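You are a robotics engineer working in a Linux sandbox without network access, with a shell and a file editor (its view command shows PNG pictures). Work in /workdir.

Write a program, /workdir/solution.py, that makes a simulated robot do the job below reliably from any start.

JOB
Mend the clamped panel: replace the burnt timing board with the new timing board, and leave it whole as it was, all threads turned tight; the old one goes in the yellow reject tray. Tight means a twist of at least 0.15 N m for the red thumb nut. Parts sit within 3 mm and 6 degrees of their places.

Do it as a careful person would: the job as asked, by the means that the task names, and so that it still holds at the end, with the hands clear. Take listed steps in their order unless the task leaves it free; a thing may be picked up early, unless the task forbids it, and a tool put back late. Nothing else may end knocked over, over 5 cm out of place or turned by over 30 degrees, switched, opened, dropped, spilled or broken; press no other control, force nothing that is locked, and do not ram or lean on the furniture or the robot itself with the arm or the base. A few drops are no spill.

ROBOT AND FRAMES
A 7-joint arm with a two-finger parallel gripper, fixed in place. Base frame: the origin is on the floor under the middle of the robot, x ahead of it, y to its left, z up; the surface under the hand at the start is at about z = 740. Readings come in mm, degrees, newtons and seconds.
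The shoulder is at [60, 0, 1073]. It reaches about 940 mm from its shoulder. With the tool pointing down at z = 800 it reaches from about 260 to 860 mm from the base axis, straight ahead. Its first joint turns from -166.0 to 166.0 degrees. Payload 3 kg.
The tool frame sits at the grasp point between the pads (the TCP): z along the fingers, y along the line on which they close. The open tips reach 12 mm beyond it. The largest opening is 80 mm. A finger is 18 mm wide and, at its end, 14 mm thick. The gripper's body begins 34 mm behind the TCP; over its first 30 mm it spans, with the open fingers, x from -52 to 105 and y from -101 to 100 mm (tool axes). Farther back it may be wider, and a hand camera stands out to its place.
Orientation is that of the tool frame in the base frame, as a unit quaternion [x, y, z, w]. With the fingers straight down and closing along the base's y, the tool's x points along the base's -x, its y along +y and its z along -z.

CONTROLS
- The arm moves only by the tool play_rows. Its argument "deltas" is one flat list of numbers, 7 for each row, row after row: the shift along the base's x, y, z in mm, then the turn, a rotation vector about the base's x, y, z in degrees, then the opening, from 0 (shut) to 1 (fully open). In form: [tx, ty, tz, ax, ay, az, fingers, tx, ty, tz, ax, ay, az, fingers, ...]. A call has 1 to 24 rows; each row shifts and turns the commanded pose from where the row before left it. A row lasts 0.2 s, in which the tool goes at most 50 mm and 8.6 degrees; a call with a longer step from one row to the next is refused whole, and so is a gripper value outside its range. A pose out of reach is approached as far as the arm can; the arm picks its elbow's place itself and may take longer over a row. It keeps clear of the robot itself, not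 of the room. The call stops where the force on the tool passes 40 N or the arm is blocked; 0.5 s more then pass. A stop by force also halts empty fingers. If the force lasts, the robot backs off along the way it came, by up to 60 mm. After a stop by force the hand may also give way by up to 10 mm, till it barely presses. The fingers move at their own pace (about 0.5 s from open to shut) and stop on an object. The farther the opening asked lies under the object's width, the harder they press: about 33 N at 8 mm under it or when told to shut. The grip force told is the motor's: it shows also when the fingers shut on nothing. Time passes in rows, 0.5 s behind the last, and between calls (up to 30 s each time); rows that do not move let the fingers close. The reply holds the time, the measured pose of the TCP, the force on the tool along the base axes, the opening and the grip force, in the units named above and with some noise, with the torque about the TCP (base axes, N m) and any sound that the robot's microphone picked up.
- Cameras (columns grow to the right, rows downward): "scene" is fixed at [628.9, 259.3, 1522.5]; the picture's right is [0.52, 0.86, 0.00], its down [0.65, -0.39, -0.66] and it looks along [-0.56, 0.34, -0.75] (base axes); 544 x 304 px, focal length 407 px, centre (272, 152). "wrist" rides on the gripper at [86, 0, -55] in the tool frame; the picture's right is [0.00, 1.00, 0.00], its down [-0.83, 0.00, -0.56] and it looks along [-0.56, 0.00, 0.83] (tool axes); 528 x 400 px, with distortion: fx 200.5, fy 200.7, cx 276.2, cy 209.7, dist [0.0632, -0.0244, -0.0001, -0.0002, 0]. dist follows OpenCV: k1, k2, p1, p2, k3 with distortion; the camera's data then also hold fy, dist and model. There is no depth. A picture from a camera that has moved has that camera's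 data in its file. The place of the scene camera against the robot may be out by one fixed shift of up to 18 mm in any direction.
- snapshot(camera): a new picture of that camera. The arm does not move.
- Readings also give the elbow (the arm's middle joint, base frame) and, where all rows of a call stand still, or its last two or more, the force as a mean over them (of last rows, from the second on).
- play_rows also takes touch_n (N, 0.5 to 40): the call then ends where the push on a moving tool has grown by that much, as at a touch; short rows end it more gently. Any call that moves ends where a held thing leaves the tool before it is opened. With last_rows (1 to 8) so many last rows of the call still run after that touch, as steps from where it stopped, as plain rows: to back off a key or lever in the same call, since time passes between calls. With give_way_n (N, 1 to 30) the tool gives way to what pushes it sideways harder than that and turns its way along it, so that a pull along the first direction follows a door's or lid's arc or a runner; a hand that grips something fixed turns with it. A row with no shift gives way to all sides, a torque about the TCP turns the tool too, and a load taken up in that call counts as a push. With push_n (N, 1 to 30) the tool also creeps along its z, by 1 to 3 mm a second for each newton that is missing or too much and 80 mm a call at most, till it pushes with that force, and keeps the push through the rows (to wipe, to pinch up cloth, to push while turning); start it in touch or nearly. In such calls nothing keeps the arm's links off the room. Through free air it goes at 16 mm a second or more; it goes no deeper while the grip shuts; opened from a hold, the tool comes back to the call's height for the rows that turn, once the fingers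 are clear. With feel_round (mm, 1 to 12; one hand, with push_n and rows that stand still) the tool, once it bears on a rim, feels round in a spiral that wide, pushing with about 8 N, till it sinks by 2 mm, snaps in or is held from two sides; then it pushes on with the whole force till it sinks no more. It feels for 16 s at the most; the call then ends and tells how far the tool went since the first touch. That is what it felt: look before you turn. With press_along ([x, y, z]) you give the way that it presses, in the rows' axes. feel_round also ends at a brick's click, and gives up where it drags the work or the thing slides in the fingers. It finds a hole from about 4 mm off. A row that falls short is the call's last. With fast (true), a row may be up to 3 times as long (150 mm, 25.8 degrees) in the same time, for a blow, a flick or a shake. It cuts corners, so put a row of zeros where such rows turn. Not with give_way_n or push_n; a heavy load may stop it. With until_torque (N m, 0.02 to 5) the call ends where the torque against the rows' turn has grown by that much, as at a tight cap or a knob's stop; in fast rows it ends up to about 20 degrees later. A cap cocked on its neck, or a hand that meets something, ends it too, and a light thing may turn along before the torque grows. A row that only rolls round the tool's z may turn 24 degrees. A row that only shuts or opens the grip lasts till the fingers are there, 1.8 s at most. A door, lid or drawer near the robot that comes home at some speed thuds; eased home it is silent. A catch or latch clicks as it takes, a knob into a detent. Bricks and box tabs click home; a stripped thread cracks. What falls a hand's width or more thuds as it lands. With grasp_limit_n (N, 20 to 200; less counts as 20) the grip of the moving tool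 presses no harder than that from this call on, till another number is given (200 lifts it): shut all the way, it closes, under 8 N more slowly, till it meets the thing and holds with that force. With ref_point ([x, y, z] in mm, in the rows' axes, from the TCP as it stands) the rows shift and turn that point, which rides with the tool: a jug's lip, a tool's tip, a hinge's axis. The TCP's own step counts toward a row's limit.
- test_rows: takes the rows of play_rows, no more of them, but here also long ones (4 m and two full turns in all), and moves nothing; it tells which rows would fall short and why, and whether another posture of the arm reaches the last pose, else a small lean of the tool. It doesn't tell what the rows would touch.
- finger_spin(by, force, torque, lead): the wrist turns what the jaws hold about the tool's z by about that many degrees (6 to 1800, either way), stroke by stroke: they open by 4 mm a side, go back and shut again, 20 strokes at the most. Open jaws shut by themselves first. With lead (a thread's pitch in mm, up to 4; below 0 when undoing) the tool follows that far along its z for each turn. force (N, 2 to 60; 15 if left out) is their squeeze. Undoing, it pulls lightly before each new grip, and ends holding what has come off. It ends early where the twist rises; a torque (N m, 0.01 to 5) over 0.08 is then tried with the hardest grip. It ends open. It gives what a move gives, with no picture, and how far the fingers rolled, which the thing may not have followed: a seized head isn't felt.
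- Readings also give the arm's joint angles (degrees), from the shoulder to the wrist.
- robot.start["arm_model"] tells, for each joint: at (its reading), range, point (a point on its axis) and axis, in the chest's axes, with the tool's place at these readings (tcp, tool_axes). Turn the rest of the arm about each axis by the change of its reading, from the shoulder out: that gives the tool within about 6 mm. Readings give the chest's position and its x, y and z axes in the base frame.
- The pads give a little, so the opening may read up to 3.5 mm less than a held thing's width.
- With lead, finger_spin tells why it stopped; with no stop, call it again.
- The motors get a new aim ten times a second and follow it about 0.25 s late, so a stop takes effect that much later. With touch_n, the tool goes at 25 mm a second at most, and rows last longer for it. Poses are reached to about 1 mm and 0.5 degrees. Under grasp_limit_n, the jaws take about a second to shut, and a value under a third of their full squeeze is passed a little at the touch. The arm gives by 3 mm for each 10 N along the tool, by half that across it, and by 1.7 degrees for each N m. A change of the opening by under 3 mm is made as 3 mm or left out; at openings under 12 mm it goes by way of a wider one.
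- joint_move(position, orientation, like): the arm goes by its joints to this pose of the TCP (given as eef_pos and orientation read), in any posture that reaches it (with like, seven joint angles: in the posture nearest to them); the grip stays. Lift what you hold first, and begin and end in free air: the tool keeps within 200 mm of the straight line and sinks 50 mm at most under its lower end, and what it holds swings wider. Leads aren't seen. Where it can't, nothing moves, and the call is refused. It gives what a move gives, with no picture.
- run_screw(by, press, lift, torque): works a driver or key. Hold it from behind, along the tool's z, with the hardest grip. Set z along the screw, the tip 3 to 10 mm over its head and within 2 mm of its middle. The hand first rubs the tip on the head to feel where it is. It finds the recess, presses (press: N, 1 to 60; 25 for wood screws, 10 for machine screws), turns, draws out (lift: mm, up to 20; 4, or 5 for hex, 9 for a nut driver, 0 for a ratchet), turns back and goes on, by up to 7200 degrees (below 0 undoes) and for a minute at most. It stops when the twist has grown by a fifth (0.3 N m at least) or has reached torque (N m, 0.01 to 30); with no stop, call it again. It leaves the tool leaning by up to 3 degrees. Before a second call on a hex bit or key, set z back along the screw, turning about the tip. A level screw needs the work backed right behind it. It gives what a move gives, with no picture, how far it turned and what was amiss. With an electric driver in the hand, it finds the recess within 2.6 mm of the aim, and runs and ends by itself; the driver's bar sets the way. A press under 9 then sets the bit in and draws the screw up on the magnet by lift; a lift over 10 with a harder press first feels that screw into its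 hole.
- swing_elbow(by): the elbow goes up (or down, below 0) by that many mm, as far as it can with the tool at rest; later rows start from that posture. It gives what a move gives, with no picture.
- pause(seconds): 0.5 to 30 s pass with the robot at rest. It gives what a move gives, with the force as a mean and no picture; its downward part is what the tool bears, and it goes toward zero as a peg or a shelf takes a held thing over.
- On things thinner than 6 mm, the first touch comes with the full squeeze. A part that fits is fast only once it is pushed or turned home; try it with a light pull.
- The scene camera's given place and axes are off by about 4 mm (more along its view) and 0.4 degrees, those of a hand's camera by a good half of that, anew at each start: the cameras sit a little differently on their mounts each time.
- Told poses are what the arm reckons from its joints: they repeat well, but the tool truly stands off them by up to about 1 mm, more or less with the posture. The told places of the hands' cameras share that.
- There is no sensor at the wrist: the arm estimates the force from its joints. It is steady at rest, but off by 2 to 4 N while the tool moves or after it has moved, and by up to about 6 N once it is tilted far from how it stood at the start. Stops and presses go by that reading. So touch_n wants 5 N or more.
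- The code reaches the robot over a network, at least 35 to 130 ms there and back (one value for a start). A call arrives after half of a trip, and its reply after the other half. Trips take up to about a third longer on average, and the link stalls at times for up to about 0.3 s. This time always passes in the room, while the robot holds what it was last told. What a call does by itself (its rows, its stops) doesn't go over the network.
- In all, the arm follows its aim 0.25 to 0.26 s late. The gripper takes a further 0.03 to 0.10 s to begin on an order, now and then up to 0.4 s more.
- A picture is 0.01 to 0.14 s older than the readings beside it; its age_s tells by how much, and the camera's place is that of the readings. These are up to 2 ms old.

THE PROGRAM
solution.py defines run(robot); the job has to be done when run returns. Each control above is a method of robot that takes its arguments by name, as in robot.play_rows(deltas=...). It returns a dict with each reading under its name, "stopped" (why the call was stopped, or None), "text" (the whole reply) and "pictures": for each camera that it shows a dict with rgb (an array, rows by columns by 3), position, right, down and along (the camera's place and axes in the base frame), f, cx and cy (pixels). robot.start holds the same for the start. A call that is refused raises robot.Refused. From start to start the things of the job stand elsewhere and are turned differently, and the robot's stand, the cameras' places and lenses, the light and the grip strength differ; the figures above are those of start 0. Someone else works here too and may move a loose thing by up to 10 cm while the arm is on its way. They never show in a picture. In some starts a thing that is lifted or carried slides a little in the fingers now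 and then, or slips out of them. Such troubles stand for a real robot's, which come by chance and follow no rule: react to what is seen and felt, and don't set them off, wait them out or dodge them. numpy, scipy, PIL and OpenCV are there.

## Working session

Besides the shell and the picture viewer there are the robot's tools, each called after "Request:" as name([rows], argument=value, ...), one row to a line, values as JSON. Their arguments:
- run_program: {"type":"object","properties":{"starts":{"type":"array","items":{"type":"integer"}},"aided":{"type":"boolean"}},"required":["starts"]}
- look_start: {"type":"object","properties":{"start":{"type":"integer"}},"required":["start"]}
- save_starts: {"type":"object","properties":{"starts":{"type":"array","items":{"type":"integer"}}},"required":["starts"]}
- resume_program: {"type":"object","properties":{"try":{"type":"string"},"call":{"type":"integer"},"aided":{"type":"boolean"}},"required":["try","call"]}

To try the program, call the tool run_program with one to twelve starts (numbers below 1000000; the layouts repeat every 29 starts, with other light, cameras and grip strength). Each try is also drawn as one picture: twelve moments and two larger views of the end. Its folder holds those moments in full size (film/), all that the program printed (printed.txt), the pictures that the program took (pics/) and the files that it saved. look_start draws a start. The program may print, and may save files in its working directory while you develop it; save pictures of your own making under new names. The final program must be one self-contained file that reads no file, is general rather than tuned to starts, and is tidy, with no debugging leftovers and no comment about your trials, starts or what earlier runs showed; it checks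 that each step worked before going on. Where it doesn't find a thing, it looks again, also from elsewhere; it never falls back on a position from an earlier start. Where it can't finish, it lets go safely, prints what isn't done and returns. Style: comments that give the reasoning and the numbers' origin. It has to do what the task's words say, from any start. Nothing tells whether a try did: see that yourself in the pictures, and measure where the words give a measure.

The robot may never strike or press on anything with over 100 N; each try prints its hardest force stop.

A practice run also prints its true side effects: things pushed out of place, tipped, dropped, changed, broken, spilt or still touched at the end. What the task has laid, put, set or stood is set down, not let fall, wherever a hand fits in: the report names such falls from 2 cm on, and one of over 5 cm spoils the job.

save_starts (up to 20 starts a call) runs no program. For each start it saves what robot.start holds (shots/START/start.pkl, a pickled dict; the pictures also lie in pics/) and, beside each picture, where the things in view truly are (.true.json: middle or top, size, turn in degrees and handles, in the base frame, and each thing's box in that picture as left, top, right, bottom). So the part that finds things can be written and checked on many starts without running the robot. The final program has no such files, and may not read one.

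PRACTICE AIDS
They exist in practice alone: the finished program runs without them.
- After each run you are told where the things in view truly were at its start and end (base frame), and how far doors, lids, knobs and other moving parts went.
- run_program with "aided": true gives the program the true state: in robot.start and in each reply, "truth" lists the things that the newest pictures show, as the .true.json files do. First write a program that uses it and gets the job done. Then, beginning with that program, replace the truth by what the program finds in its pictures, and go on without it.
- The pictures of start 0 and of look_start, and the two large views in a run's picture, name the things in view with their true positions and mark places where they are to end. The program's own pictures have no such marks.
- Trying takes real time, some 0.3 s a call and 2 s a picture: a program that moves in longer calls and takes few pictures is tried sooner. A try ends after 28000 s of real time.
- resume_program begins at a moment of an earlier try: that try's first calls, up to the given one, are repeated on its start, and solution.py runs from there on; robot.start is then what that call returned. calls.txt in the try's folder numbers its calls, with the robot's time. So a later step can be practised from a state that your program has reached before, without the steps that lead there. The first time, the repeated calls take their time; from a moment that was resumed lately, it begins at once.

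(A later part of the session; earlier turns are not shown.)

View /workdir/pics/m.png

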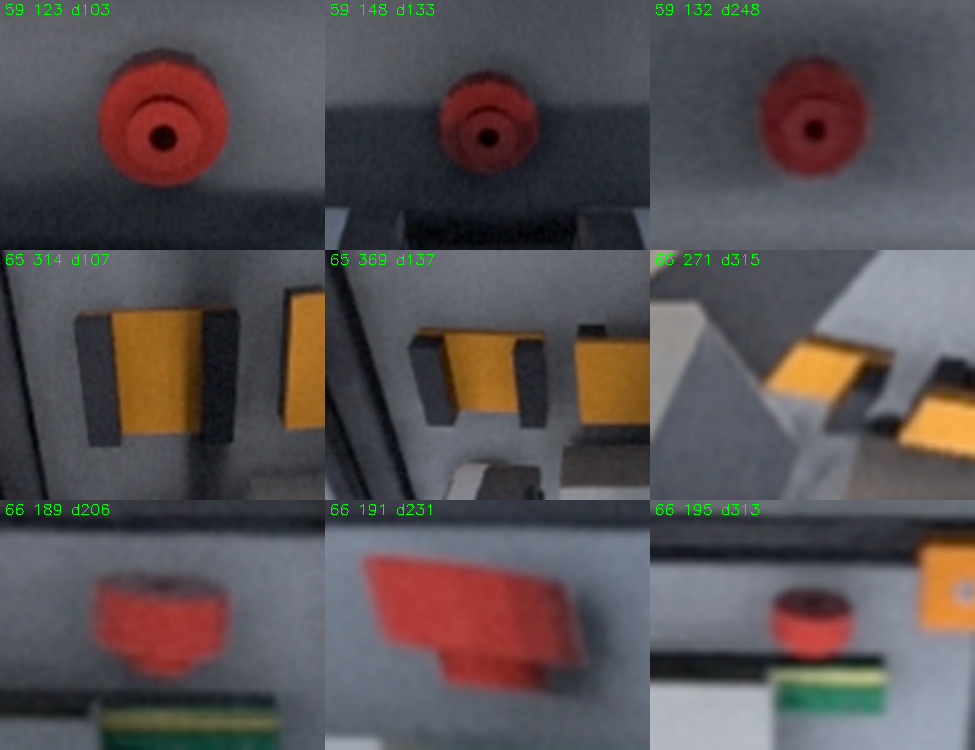

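```bash
cd /workdir && wc -l src/* && cat src/a_core.py src/b_parts.py
```

```text
  329 src/a_core.py
  157 src/b_parts.py
  193 src/c_arm.py
  495 src/d_cell.py
  348 src/e_job.py
 1522 total
"""Mends the clamped panel: swaps its burnt timing board for the new one.

The thumb nuts, the shield cover and the two cable links come off and wait on the bench; the burnt
board goes into the reject tray; then all is built up again round the new board. Each part is found
in the hand camera's pictures just before it is taken, by fitting its known outline to the edges.
Lengths are in mm, angles in degrees, forces in N.
"""
import copy
import itertools
from dataclasses import dataclass, field
from functools import partial

import cv2
import numpy as np
from scipy.ndimage import map_coordinates
from scipy.spatial.transform import Rotation

# ---------------------------------------------------------------- poses

def pose(x=0.0, y=0.0, z=0.0, yaw=0.0):
    """A level frame as a 4 x 4 matrix."""
    frame = np.eye(4)
    frame[:3, :3] = Rotation.from_euler("z", yaw, degrees=True).as_matrix()
    frame[:3, 3] = x, y, z
    return frame


DOWN = np.diag([1.0, -1.0, -1.0, 1.0])  # turns a level frame into a tool that points down


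def moved(frame, step):
    """The frame shifted by step[:3] and turned about its origin by step[3:] (base axes)."""
    new = frame.copy()
    new[:3, :3] = Rotation.from_rotvec(step[3:], degrees=True).as_matrix() @ frame[:3, :3]
    new[:3, 3] += step[:3]
    return new


def lifted(frame, height):
    return moved(frame, [0, 0, height, 0, 0, 0])


def between(start, end):
    """The step that moved() needs to get from one frame to the other."""
    turn = Rotation.from_matrix(end[:3, :3] @ start[:3, :3].T).as_rotvec(degrees=True)
    return np.r_[end[:3, 3] - start[:3, 3], turn]


def place(frame, points):
    return np.asarray(points, float) @ frame[:3, :3].T + frame[:3, 3]


def inverse(frame):
    return np.linalg.inv(frame)


def yaw_of(frame):
    return np.degrees(np.arctan2(frame[1, 0], frame[0, 0]))


def tilt_of(frame):
    return np.degrees(np.arccos(np.clip(abs(frame[2, 2]), 0, 1)))


def wrap(angle, period=360.0):
    return (angle + period / 2) % period - period / 2


def grid(half_x, half_y, cell):
    """Points of the xy plane round the origin, with rows along y and columns along x."""
    x, y = np.meshgrid(*(np.arange(-half, half + cell / 2, cell) for half in (half_x, half_y)))
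    return np.stack([x, y, 0 * x], -1)


# ---------------------------------------------------------------- pictures

# Weights of red, green and blue that make a part stand out from what lies round it.
TINTS = {
    "orange": (1, 0, -1), "not orange": (-1, 0, 1), "red": (1, -1, 0), "blue": (-1, 0, 1),
    "green": (-1, 1, 0), "cream": (1, 0, 0), "dark": (-0.4, -0.4, -0.2), "grey": (0.4, 0.4, 0.2),
}


def camera_of(picture):
    frame = np.eye(4)
    frame[:3] = np.column_stack([picture[key] for key in ("right", "down", "along", "position")])
    return frame


class View:
    """One picture with its camera's told frame. `mount` is that frame's error in its own axes."""

    def __init__(self, picture, told, mount=np.zeros(6), tool=None, opening=0.0):
        self.rgb = np.asarray(picture["rgb"], np.float32)
        self.told = told
        self.camera = self.told @ moved(np.eye(4), mount)
        self.focal = np.array([picture["f"], picture.get("fy", picture["f"])], float)
        self.centre = np.array([picture["cx"], picture["cy"]], float)
        self.dist = np.array(picture.get("dist", np.zeros(5)), float)
        self.tool = tool
        self.tints = {}
        self.clear = np.ones(self.rgb.shape[:2], np.uint8)
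        if tool is not None:
            self._mask_hand(opening)

    def _mask_hand(self, opening):
        """Blanks the gripper's body and the fingers, which slant outward from the pads."""
        self.clear[int(0.94 * len(self.clear)):] = 0
        for side in (1, -1):
            for piece in (((10.5, 2, 13), (-8, 2, 14)), ((-2, 8, 16), (-34, 16, 29))):
                self.blank(place(self.tool, [(x, side * (opening / 2 + y), z) for z, *ys in piece
                                             for y in ys for x in (-9.5, 9.5)]))

    def blank(self, points):
        """Takes what lies behind a body with these corners out of the picture."""
        pixels = self.project(points).clip(-2000, 2000).round().astype(np.int32)
        cv2.fillConvexPoly(self.clear, cv2.convexHull(pixels), 0)

    def project(self, points, camera=None):
        local = place(inverse(self.camera if camera is None else camera), points)
        xy = local[..., :2] / np.maximum(local[..., 2:], 1e-6)
        x, y = xy[..., 0], xy[..., 1]
        # The lens formula folds back beyond the picture's corners (r * r = 3), so it is held there.
        r2 = np.minimum(x * x + y * y, 3.0)
        k1, k2, p1, p2, k3 = self.dist
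        xy = xy * (1 + r2 * (k1 + r2 * (k2 + r2 * k3)) + 2 * (p1 * y + p2 * x).clip(-0.1, 0.1))[..., None]
        return (xy + r2[..., None] * [p2, p1]) * self.focal + self.centre

    def on_level(self, pixels, z):
        """Where the sight lines of these pixels meet the height z (those that do)."""
        lens = np.array([[self.focal[0], 0, self.centre[0]], [0, self.focal[1], self.centre[1]], [0, 0, 1]])
        if not len(pixels):
            return np.zeros((0, 3))
        flat = cv2.undistortPoints(np.array(pixels, float)[:, None], lens, self.dist)[:, 0]
        rays = np.column_stack([flat, np.ones(len(flat))]) @ self.camera[:3, :3].T
        rays = rays[rays[:, 2] < -0.05]
        return self.camera[:3, 3] + rays * (z - self.camera[2, 3]) / rays[:, 2:]

    def shows(self, pixels):
        """Which of these pixels lie in the picture and aren't hidden by the hand."""
        height, width = self.clear.shape
        u, v = np.moveaxis(np.round(pixels).clip(-1, 10000).astype(int), -1, 0)
        inside = (u >= 0) & (u < width) & (v >= 0) & (v < height)
        return inside & (self.clear[v.clip(0, height - 1), u.clip(0, width - 1)] > 0)

    def tint(self, name):
        if name not in self.tints:
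            self.tints[name] = cv2.GaussianBlur(self.rgb @ np.float32(TINTS[name]), (0, 0), 0.7)
        return self.tints[name]

    def from_above(self, frame, half_x, half_y, cell):
        """The frame's xy plane as a map (rows along y, columns along x), and where it is seen."""
        pixels = self.project(place(frame, grid(half_x, half_y, cell))).clip(-9, 9999)
        rgb = cv2.remap(self.rgb, pixels.astype(np.float32), None, cv2.INTER_LINEAR)
        return rgb, self.shows(pixels)


# ---------------------------------------------------------------- outlines and their fit

EDGE_NOISE = 0.7  # pixels; more than one edge point's scatter, since neighbours err alike
GOOD_FIT = 0.5    # share of an outline that has to be met; shade and other parts hide some of it
POOR_FIT = 0.35   # what is enough where the part is expected anyway


class Outline:
    """Points along an edge of a part, across which a tint falls outward.

    `wall` is the depth of a wall of the same colour under the edge: where that wall faces
    the camera, the visible border is its foot. None leaves those points out.
    """

    def __init__(self, points, normals, tint, wall=0.0, weight=1.0):
        self.points, self.normals = np.array(points, float), np.array(normals, float)
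        self.tint, self.wall, self.weight = tint, wall, weight


def ring(x, y, z, radius, tint, count=16, **options):
    angles = np.arange(count) * 2 * np.pi / count
    normals = np.column_stack([np.cos(angles), np.sin(angles), 0 * angles])
    return Outline(np.array([x, y, z]) + radius * normals, normals, tint, **options)


def box(x, y, z, length, width, tint, counts=(8, 8), sides=("+x", "-x", "+y", "-y"), **options):
    points, normals = [], []
    for side in sides:
        axis, sign = "xy".index(side[1]), float(side[0] + "1")
        size = np.array([length, width, 0.0])
        normal, along = sign * np.eye(3)[axis], np.eye(3)[1 - axis]
        for share in (np.arange(counts[1 - axis]) + 1) / (counts[1 - axis] + 1) - 0.5:
            points.append(np.array([x, y, z]) + size * (normal / 2 + share * along))
            normals.append(normal)
    return Outline(points, normals, tint, **options)


def find_edges(view, outlines, frame, reach):
    """Looks for each outline point's edge within `reach` pixels across it.

    Gives the points (part axes), the picture's directions across the edge, the edge's place
    along these, its weight, and the number of points that should have been seen.
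    """
    found, expected = [], 0
    offsets = np.arange(-np.ceil(reach) - 1, np.ceil(reach) + 1.1, 0.5)
    eye = place(inverse(frame), view.camera[:3, 3])
    for outline in outlines:
        points, normals = outline.points.copy(), outline.normals
        facing = np.sum((eye - points) * normals, 1) > 0
        if outline.wall:
            points[facing, 2] -= outline.wall
        pixels = view.project(place(frame, points))
        along = view.project(place(frame, points + 0.2 * np.cross(normals, [0, 0, 1]))) - pixels
        along /= np.linalg.norm(along, axis=1, keepdims=True) + 1e-9
        across = along[:, ::-1] * [1, -1]
        outward = view.project(place(frame, points + 0.2 * normals)) - pixels
        across *= np.sign(np.sum(across * outward, 1))[:, None]
        seen = view.shows(pixels) & view.shows(pixels + 2 * across) & view.shows(pixels - 2 * across)
        if outline.wall is None:
            seen &= ~facing
        line = pixels[:, None] + offsets[:, None] * across[:, None]
        profile = np.mean([map_coordinates(view.tint(outline.tint), (line + s * along[:, None]).T[::-1],
                                           order=1, mode="nearest").T for s in (-0.7, 0.7)], 0)
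        fall = profile[:, :-2] - profile[:, 2:]
        if outline.tint == "grey":  # bare metal is lighter or darker than its ground, by the light
            fall = abs(fall)
        # Of two like edges the nearer one counts.
        best = np.argmax((fall * (1 - 0.5 * (offsets[1:-1] / offsets[-1]) ** 2))[:, 1:-1], 1) + 1
        before, peak, after = (fall[np.arange(len(best)), best + i] for i in (-1, 0, 1))
        shift = offsets[best + 1] + 0.25 * (after - before) / np.maximum(2 * peak - before - after, 1e-6)
        good = seen & (peak > 3.5) & (peak >= np.maximum(before, after))  # 3.5 levels is over the grain
        weight = outline.weight * np.clip(peak / 10, 0, 1)
        rows = np.column_stack([points, across, np.sum(pixels * across, 1) + shift, weight])
        found.append(rows[good])
        expected += seen.sum()
    found = np.vstack(found)
    return found[:, :3], found[:, 3:5], found[:, 5], found[:, 6], expected


def fit(views, outlines, frame, slack, reaches=(7, 4, 2.5), mount_slack=None):
    """Moves a frame till its outlines lie on the pictures' edges.

    `slack` tells how far the frame may be off (three shifts in mm, three turns in degrees).
    With `mount_slack` the camera's mount is fitted too. Gives the frame, the share of the
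    outline that was met within a pixel, and the mount.
    """
    slack = np.r_[slack, mount_slack] if mount_slack is not None else np.array(slack, float)
    change, share = np.zeros(len(slack)), 0.0

    def misses(change):
        trial = moved(frame, change[:6])
        cameras = [v.told @ moved(np.eye(4), change[6:]) if len(change) > 6 else None for v in views]
        return np.concatenate([np.sum(view.project(place(trial, points), camera) * across, 1) - edge
                               for view, camera, (points, across, edge, _, _)
                               in zip(views, cameras, edges)])

    for reach in reaches:
        edges = [find_edges(view, outlines, moved(frame, change[:6]), reach) for view in views]
        weights = np.concatenate([edge[3] for edge in edges])
        if len(weights) < 12:
            return frame, 0.0, change[6:]
        for _ in range(5):  # Gauss-Newton; edges far off the rest count for little
            miss = misses(change)
            slopes = np.column_stack([(misses(change + 0.01 * unit) - miss) / 0.01
                                      for unit in np.eye(len(change))])
            weighted = slopes.T * weights / (1 + (miss / (reach / 4)) ** 2) / EDGE_NOISE ** 2
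            change = change - np.linalg.solve(weighted @ slopes + np.diag(slack ** -2),
                                              weighted @ miss + change * slack ** -2)
        if len(change) > 6:
            for view in views:
                view.camera = view.told @ moved(np.eye(4), change[6:])
        share = np.sum(abs(misses(change)) < 1.0) / sum(edge[4] for edge in edges)
    return moved(frame, change[:6]), share, change[6:]


# Hue range (degrees) and least saturation of each colour, wide enough for shade and colour cast.
COLOURS = {"red": (-18, 13, 0.42), "orange": (15, 43, 0.55), "yellow": (35, 66, 0.62),
           "green": (125, 180, 0.35), "blue": (203, 240, 0.62)}


def coloured(rgb, colour):
    """Where a picture has that colour. Black is what is under half as bright as its surroundings."""
    hue, saturation, value = cv2.split(cv2.cvtColor(cv2.GaussianBlur(rgb, (0, 0), 0.7), cv2.COLOR_RGB2HSV))
    if colour == "black":
        return value < 0.5 * cv2.morphologyEx(value, cv2.MORPH_CLOSE, np.ones((45, 45), np.uint8))
    low, high, least = COLOURS[colour]
    return ((hue - low) % 360 < high - low) & (saturation > least) & (value > 18)


def patches(view, frame, colour, length, width, radius, count):
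    """Where a frame's plane shows a rectangle of that colour and size best: frames along its length."""
    cell = 1.0 if length < 60 else 2.0
    rgb, seen = view.from_above(frame, radius, radius, cell)
    mask = np.uint8(coloured(rgb, colour) & seen)
    if length > 60:  # fills in what a board carries: chips, a label, and a burn mark 35 mm wide
        mask = cv2.morphologyEx(mask, cv2.MORPH_CLOSE, cv2.getStructuringElement(cv2.MORPH_ELLIPSE, (21, 21)))
    # What is hidden speaks a little against a patch, both inside it and round it.
    inside = np.where(seen, mask, 0.3).astype(np.float32)
    outside = np.where(seen, inside, 0.15).astype(np.float32)
    half = int((np.hypot(length, width) / 2 + 9) / cell)
    y, x = np.mgrid[-half:half + 1, -half:half + 1] * cell
    scores, angles = [], np.arange(0, 180, 6 if length > 60 else 12)
    for angle in np.radians(angles):
        beyond = np.maximum(abs(x * np.cos(angle) + y * np.sin(angle)) - length / 2,
                            abs(y * np.cos(angle) - x * np.sin(angle)) - width / 2)
        core, rim = np.float32(beyond < 0), np.float32((beyond > 0) & (beyond < 6))
        scores.append(cv2.filter2D(inside, -1, core / core.sum(), borderType=cv2.BORDER_CONSTANT)
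                      - cv2.filter2D(outside, -1, rim / rim.sum(), borderType=cv2.BORDER_REPLICATE))
    best, which = np.max(scores, 0), np.argmax(scores, 0)
    found = []
    while len(found) < count and best.max() > 0.28:
        row, column = np.unravel_index(np.argmax(best), best.shape)
        found.append(frame @ pose(column * cell - radius, row * cell - radius, 0, angles[which[row, column]]))
        cv2.circle(best, (int(column), int(row)), int(0.8 * width / cell), 0, -1)
    return found


def fit_silhouette(view, patch, colour, length, width):
    """Moves and tilts a patch's frame till the rectangle covers the blot of that colour which lies
    there. The blot is filled in, so that no inner edge misleads the fit and it can reach far."""
    outline = box(0, 0, 0, length, width, "blot")
    mask = np.uint8(coloured(view.rgb, colour)) & view.clear
    labels = cv2.connectedComponents(cv2.morphologyEx(mask, cv2.MORPH_CLOSE, np.ones((3, 3), np.uint8)))[1]
    pixels = view.project(place(patch, outline.points)).clip(-2000, 2000).astype(np.int32)
    counts = np.bincount(labels[cv2.fillConvexPoly(0 * mask, cv2.convexHull(pixels), 1) & mask > 0], minlength=1)
    blot = cv2.findNonZero(np.isin(labels, np.flatnonzero(counts > 0.1 * counts.max())) & mask)
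    if blot is None:
        return patch
    sketch = copy.copy(view)
    filled = cv2.fillConvexPoly(0 * mask, cv2.convexHull(blot), 100)
    sketch.tints = {"blot": cv2.GaussianBlur(np.float32(filled), (0, 0), 1)}
    return fit([sketch], [outline], patch, (25, 25, 25, length / 5, length / 5, 15), (30, 20, 12, 6))[0]


# ---------------------------------------------------------------- the panel and its parts
# Sizes are in mm and were measured on the parts. The panel's frame lies on the bench under the
# middle between the two studs, with x along them and y toward the back. A part's frame lies at
# its foot. A block is (x, y, length, width, top): the room that something takes up.

SIDES = (1, -1)
STUD_X, STUD_TIP = 47.0, 61.0
CLAMPS = [(124.0 * side, y) for side in SIDES for y in (-86.0, 66.0)]
PANEL_TOP, CLAMP_TOP, STRIP_TOP, SINK_TOP = 20.0, 22.6, 32.5, 65.0
FRONT, RIGHT = -90.0, 0.0  # directions in the panel's frame
MAKESHIFT = 3              # the rank from which a grasp isn't good enough to fit a part with

PANEL_OUTLINES = (
    [box(x, y, CLAMP_TOP, 27.3, 27.3, "orange", (5, 5), wall=None) for x, y in CLAMPS]
    + [ring(x, y, CLAMP_TOP + 1.2, 4.0, "not orange", 12) for x, y in CLAMPS]
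    + [box(84 * side, -54.8, STRIP_TOP, 32.4, 16, "green", (5, 2), ("+y", "+x" if side > 0 else "-x"))
       for side in SIDES])
PANEL_COLOURS = {"green": [(0, -55, 200, 16, STRIP_TOP)],
                 "orange": [(x, y, 28, 28, 24) for x, y in CLAMPS]}
PANEL_BLOCKS = ([(0, -10, 268, 172, PANEL_TOP)] + PANEL_COLOURS["green"] + PANEL_COLOURS["orange"]
                + [block for side in SIDES for block in (
                    (30 * side, -52, 32, 9, 36.5),        # the strip's sockets
                    (30 * side, -27, 6, 6, 31.5),         # posts under the board
                    (STUD_X * side, 0, 12, 12, 31.5),
                    (STUD_X * side, 0, 5, 5, STUD_TIP))])


def corners(block, foot=0.0):
    x, y, length, width, top = block
    return [(x + i * length / 2, y + j * width / 2, z) for i in SIDES for j in SIDES for z in (foot, top)]


def net(xs, ys, zs, spacing):
    """Points through a box, at most `spacing` apart."""
    axes = [np.linspace(low, high, int(np.ceil(abs(high - low) / spacing)) + 1) for low, high in (xs, ys, zs)]
    return np.stack(np.meshgrid(*axes), -1).reshape(-1, 3)


class Grasp:
    """Where the tool takes a part (part's frame), how far it opens, and the width it then reads.

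    The fingertips reach 12 mm under the tool's point. A grasp `by_touch` sets them down on the part.
    `lean` turns the tool about its own x and y. The higher its `rank`, the less a grasp is liked.
    """

    def __init__(self, x, y, z, yaw, opening, width, rank=0, by_touch=False, lean=(0, 0)):
        self.tool = pose(x, y, z, yaw) @ DOWN @ moved(np.eye(4), [0, 0, 0, *lean, 0])
        self.opening, self.width, self.rank, self.by_touch = opening, width, rank, by_touch


@dataclass(eq=False)
class Part:
    """A loose thing: how it looks, how it is taken, where it belongs, and where it was last seen."""

    name: str
    outlines: list
    patch: tuple                  # its colour, and that patch's middle, length, width and direction
    blocks: list
    grasps: list                  # the usual one first
    period: int = 360             # the turn after which it is the same again; 0 for a round part
    home: np.ndarray = None       # its frame in the panel's
    facing: float = FRONT         # the side on which the hand's camera is best kept
    parking: tuple = (0, -170)    # about where it can wait, in the panel's frame
    frame: np.ndarray = None
    astray: bool = False          # it has fallen, and `frame` is only a guess
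    failed: list = field(default_factory=list)  # the tool's poses in which it couldn't be taken

    @property
    def top(self):
        return max(block[4] for block in self.blocks)

    @property
    def small(self):
        return self.patch[2] < 40

    def points(self):
        """A net of points over its underside, in its own frame."""
        x, y, length, width, _ = self.blocks[0]
        return net((x - length / 2, x + length / 2), (y - width / 2, y + width / 2), (0, 0), 8)

    def corners(self):
        return [corner for block in self.blocks for corner in corners(block)]

    def apart(self, one, other):
        """How far its corners move, at the most, from one frame to the other."""
        if not self.period:
            axis = [(0, 0, 0), (0, 0, self.top)]
            return np.linalg.norm(place(one, axis) - place(other, axis), axis=1).max()
        return min(np.linalg.norm(place(one @ pose(yaw=turn), self.corners()) - place(other, self.corners()),
                                  axis=1).max() for turn in range(0, 360, self.period))


def thumb_nut(name, side, parking):
    """A red disc on a narrower boss. The fingertips end level with the disc's lower edge."""
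    outlines = [ring(0, 0, 14, 12.5, "red", 32, wall=9.5), ring(0, 0, 14, 2.55, "dark", 10)]
    return Part(name, outlines, ("red", (0, 0, 10), 29, 25, 0), [(0, 0, 24, 24, 14)],
                [Grasp(0, 0, 15.5, 0, 34, 24.3)], 0, pose(STUD_X * side, 0, 50), FRONT, parking)


def cable_link(name, side, parking):
    """An amber plate on two plugs. It is taken by the plugs' backs, else across them; there the
    fingertips have to stay higher, or they bear on the sockets' ends before it is home."""
    return Part(name, [box(0, 0, 9, 26.2, 30.9, "orange", (10, 10), wall=1.6)],
                ("orange", (0, 0, 9), 31, 26, 90), [(0, 0, 26, 31, 9)],
                [Grasp(0, 0, 15.5, RIGHT, 39, 30.1), Grasp(0, 0, 18, FRONT, 34, 25.2, 1)],
                180, pose(30 * side, -39.8, 35), RIGHT, parking)


def shield_cover():
    """It is taken by its black heat sink, whose finned back gives no clean edge."""
    outlines = ([box(0, -12, 32, 30, 40, "dark", (6, 6), ("+x", "-x", "-y"), wall=15),
                 box(0, -22, 17, 127.5, 85.5, "grey", (10, 7), weight=0.5)]
                + [ring(STUD_X * side, 0, 17, 2.8, "dark", 10) for side in SIDES])
    return Part("shield cover", outlines, ("black", (0, -12, 24), 46, 32, 90),
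                [(0, -22, 128, 86, 17), (0, -12, 30, 40, 32)], [Grasp(0, -12, 31, FRONT, 42, 29.7)],
                360, pose(0, 0, 33), FRONT, (-74, -134))


def board_grasps():
    """A board is taken across its edges where it lies high, and by a socket's ends where it lies flat.

    For one that has fallen askew there are makeshifts: the hand half a turn round, off the middle,
    or leaning against the board by up to 16 degrees, which the pads' friction still holds.
    """
    for flip in (0, 1):
        for x, (roll, pitch) in itertools.product((0, -36, 36), ((0, 0), (0, 16), (0, -16), (14, 0), (-14, 0))):
            # Under a roll one edge lies 6 mm farther down the pads, so they go that much deeper.
            yield Grasp(x, -10, 8.5 - 6 * bool(roll), RIGHT + 180 * flip, 62, 48.8,
                        flip + MAKESHIFT * bool(x or roll or pitch), lean=(roll, pitch))
        for side, (y, pitch) in itertools.product(SIDES, ((0, 0), (7, 0), (0, 16), (0, -16))):
            # Under a pitch the fingertips touch 2 mm sooner, with one corner.
            yield Grasp(-30 * side, y - 28, 14.1 + 2 * bool(pitch), FRONT + 180 * flip, 38, 30.8,
                        1 + flip + MAKESHIFT * bool(y or pitch), True, (0, pitch))


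def timing_board(name, colour, facing):
    outlines = ([box(0, -9.9, 1.8, 111.7, 50.1, colour, (14, 8))]
                + [ring(STUD_X * side, 0, 1.7, 6.1, "cream", 16) for side in SIDES]
                + [box(30 * side, -28, 4.5, 27, 8.2, "cream", (5, 1), ("+y", "-y"), weight=0.3)
                   for side in SIDES])
    blocks = [(0, -10, 112, 50, 1.6)] + [(30 * side, -28, 31, 9, 5) for side in SIDES]
    return Part(name, outlines, (colour, (0, -12.3, 1.6), 111, 45, 0), blocks, list(board_grasps()),
                360, pose(0, 0, 31.5), facing)


def board_rest():
    """The new board comes on its two ribs. It is never looked for: it lies under that board."""
    blocks = [(0, -10, 110, 60, 4)] + [(32 * side, -10, 8, 44, 18) for side in SIDES]
    return Part("board rest", [], ("pink", (0, -10, 4), 110, 60, 0), blocks, [])


def reject_tray():
    walls = [wall for side in SIDES for wall in ((55 * side, 0, 5, 160, 22), (0, 77.5 * side, 115, 5, 22))]
    return Part("reject tray", [box(0, 0, 22, 115, 160, "orange", (12, 16), wall=None)],
                ("yellow", (0, 0, 16), 160, 115, 90), [(0, 0, 115, 160, 4)] + walls, [], 180)
```

```bash
cd /workdir && cat src/c_arm.py
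```

```text
# ---------------------------------------------------------------- the arm

class GiveUp(Exception):
    """A step can't be finished."""


class Mishap(Exception):
    """A part has got away or isn't where it was seen: the step starts again."""


FINGER_TIP = 12.0  # mm beyond the tool's point
TOUCH = 7.0        # N; the force reading wanders by up to 4 N in a move
STILL = np.zeros(6)
WRIST_HEIGHT, WRIST_REACH = 210.0, 795.0  # mm over the tool, and from the shoulder (stretched: 807)
OVERHEAD = 1080.0  # the tool's height that clears the instruction boards (1005 mm) on the bench
NEAREST = 300.0    # mm from the base axis; the told limit is 260


def hand_points(opening):
    """A net over the hand's underside (tool frame): pads, slanting fingers and body."""
    pad = net((-9, 9), (0, 14), (FINGER_TIP, FINGER_TIP), 3)
    slant = [(x, y, z) for x in (-9, 0, 9) for y, z in ((16, -4), (20, -12), (24, -20), (29, -30))]
    finger = np.vstack([pad, slant]) + [0, opening / 2, 0]
    return np.vstack([finger, finger * [1, -1, 1], net((-52, 105), (-101, 101), (-34, -34), 9)])


class Arm:
    """Moves the tool, and keeps track of the pose that it was last told (`aim`)."""

    def __init__(self, robot):
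        self.robot = robot
        model = robot.start["arm_model"]
        self.roll_range = model["range"][6]
        self.shoulder = np.add(robot.start["chest position"], model["point"][1])
        self.held_width = None  # set while a part is held, so that a slip is noticed
        self.sounds = ""
        self._read(robot.start)
        self.aim, self.opening = self.tool, self.width

    def _read(self, reply):
        self.reply = reply
        self.tool = pose(*reply["eef_pos"])
        self.tool[:3, :3] = Rotation.from_quat(reply["orientation"]).as_matrix()
        self.width = reply["grip_width"]
        self.sounds += "".join(line for line in reply["text"].split("\n") if line.startswith("heard"))

    def play(self, steps, openings=None, **options):
        """Plays one call's rows and tells whether it was stopped or fell short."""
        # The robot rounds each row to a tenth; rounding the running sum keeps that from adding up.
        steps = np.diff(np.round(np.cumsum([STILL] + list(steps), 0), 1), axis=0)
        openings = [self.opening] * len(steps) if openings is None else openings
        rows = np.column_stack([steps, np.clip(np.array(openings) / 80, 0, 1)])
        self._read(self.robot.play_rows(deltas=rows.ravel().tolist(), **options))
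        self.opening = openings[-1]
        for step in steps:
            self.aim = moved(self.aim, step)
        stopped = (bool(self.reply["stopped"]) or "out of reach" in self.reply["text"]
                   or abs(between(self.tool, self.aim)).max() > 10)
        if stopped:
            self.aim = self.tool
        if self.held_width is not None and self.width < 0.5 * self.held_width:
            raise Mishap("it slipped out of the fingers")
        return stopped

    def follow(self, frames, pace=45.0, **options):
        """Goes through the frames (`pace` mm a row), resting at each None; tells whether it was stopped."""
        steps, last = [], self.aim
        for frame in frames:
            if frame is None:
                steps += [STILL] if steps else []
                continue
            step = between(last, frame)
            if abs(step).max() > 0.05:
                count = int(np.ceil(max(np.linalg.norm(step[:3]) / pace, np.linalg.norm(step[3:]) / 8.3)))
                steps, last = steps + [step / count] * count, frame
        return any(self.play(steps[i:i + 24], **options) for i in range(0, len(steps), 24))

    def settle(self, target):
        """Goes the last bit to a pose in free air. The tool moves in steps of 1 mm and 0.5 degrees along
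        its own axes, so half a step is left alone, and only part of more is taken out at a time."""
        if all(self.follow([target], 5, touch_n=TOUCH + 2) for _ in range(3)):
            return
        axes = target[:3, :3]
        for _ in range(4):
            error = between(self.tool, target).reshape(2, 3) @ axes
            error = np.where(abs(error) > [[0.6], [0.35]], 0.65 * error, 0)
            if not error.any() or self.play([(error @ axes.T).ravel()]):
                break
        self.aim = target

    def shift(self, z, pace=20.0, **options):
        return self.follow([lifted(self.aim, z)], pace, **options)

    def feel(self, target, beyond=0.0, pace=3.0, way=(0, 0, -1)):
        """Goes along `way` till it touches, at most `beyond` past the target. Tells how far short
        of the target it is. A stray force reading can end a move, so an early touch is tried twice."""
        def short(frame):
            return (target[:3, 3] - frame[:3, 3]) @ way

        for _ in range(4):
            before = short(self.tool)
            end = moved(self.aim, np.r_[np.array(way) * (short(self.aim) + beyond), 0, 0, 0])
            touched = self.follow([end], pace, touch_n=TOUCH)
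            if not touched or min(before - short(self.tool), short(self.tool)) < 1.5:
                break
        return short(self.tool)

    def fingers(self, opening):
        self.held_width = None
        self.play([STILL], [opening])

    def within_reach(self, tool):
        """That pose, brought nearer to the shoulder or farther from the base as far as is needed."""
        rise = tool[2, 3] + WRIST_HEIGHT - self.shoulder[2]
        outward = tool[:2, 3] - self.shoulder[:2]
        farthest = np.sqrt(WRIST_REACH ** 2 - rise ** 2)
        xy = self.shoulder[:2] + outward * min(1, farthest / np.linalg.norm(outward))
        return moved(tool, np.r_[xy * max(1, NEAREST / np.linalg.norm(xy)) - tool[:2, 3], 0, 0, 0, 0])

    def turn_to(self, target):
        """The turn about the vertical to that pose that leaves the last joint nearest the middle of
        its range, and the room then left to that joint. The joint also takes up the arm's swing."""
        swing = wrap(np.degrees(np.arctan2(target[1, 3], target[0, 3])
                                - np.arctan2(self.aim[1, 3], self.aim[0, 3])))
        turn = wrap(yaw_of(target) - yaw_of(self.aim))
        off_middle = self.reply["joint angles"][6] + swing - turn - np.mean(self.roll_range)
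        return turn + off_middle - wrap(off_middle), np.ptp(self.roll_range) / 2 - abs(wrap(off_middle))

    def strain(self, tool):
        """How awkward a pose is: mm beyond the reach, and degrees within 20 of the last joint's end."""
        return (np.linalg.norm(between(tool, self.within_reach(tool))[:2])
                + max(0, 20 - self.turn_to(tool)[1]))

    def way_to(self, target, spacing):
        """Frames along the straight line to a pose."""
        turn, _ = self.turn_to(target)
        step = between(self.aim, moved(target, [0, 0, 0, 0, 0, -turn]))
        count = int(np.ceil(max(np.linalg.norm(step[:2]) / spacing, abs(turn) / 8, 1)))
        return [moved(moved(self.aim, step * share), [0, 0, 0, 0, 0, turn * share])
                for share in np.linspace(0, 1, count + 1)]

    def wrist_turned_over(self):
        """A hand that leans in line with the forearm can turn the wrist over; it then runs into its limits."""
        return abs(self.reply["joint angles"][4]) > 90

    def tool_at(self, joints):
        """The tool's pose at these joint angles, by the arm's model."""
        model = self.robot.start["arm_model"]
        chain = pose(*self.robot.start["chest position"])
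        for angle, point, axis in zip(np.subtract(joints, model["at"]), model["point"], model["axis"]):
            chain = chain @ moved(pose(*point), np.r_[0, 0, 0, angle * np.array(axis)]) @ inverse(pose(*point))
        tool = pose(*model["tcp"])
        tool[:3, :3] = Rotation.from_matrix(np.transpose(model["tool_axes"])).as_matrix()
        return chain @ tool

    def take_posture(self, joints):
        """Goes to these joint angles in parts of 60 degrees; false where the robot finds no way."""
        start = self.reply["joint angles"]
        count = int(np.ceil(abs(np.subtract(joints, start)).max() / 60))
        for like in np.linspace(start, joints, count + 1)[1:]:
            tool = self.tool_at(like)
            try:
                self._read(self.robot.joint_move(position=tool[:3, 3].tolist(), like=like.tolist(),
                                                 orientation=Rotation.from_matrix(tool[:3, :3]).as_quat().tolist()))
            except self.robot.Refused:
                return False
            self.aim = self.tool
        return True

    def get_ready(self):
        """Takes a plain posture, elbow up, with the hand over all that stands on the bench.

        The arm may begin hooked behind the pole on its stand (at x -160, y 180; 1.5 m high). It then
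        draws the hand back round the pole, and turns to the front while it stands nearly upright.
        """
        self.shift(max(0, OVERHEAD - self.aim[2, 3]), 40)
        x, y, z = self.aim[:3, 3]
        bearing = np.degrees(np.arctan2(y - self.shoulder[1], x - self.shoulder[0]))
        ready = [min(bearing, 80), -18, 0, 135, 0, 63, 0]
        if self.take_posture(ready):
            return
        way = self.way_to(self.tool_at(ready), 40)
        rows = [np.r_[between(one, other), 1] for one, other in zip(way, way[1:])]
        if "fall short" not in self.robot.test_rows(deltas=np.ravel(rows).tolist())["text"]:
            self.follow(way)
            return
        for tool in (pose(-380, 380, z, -90), pose(-420, 0, z, 0)):
            self.follow(self.way_to(tool @ DOWN, 40))
        postures = ([150, -15, 35, 130, 0, 60, 0], [150, -10, 35, 30, 0, 60, 0], [80, -10, 0, 30, 0, 60, 0], ready)
        if not all(self.take_posture(joints) for joints in postures):
            raise Mishap("the arm doesn't get past the pole on its stand")
```

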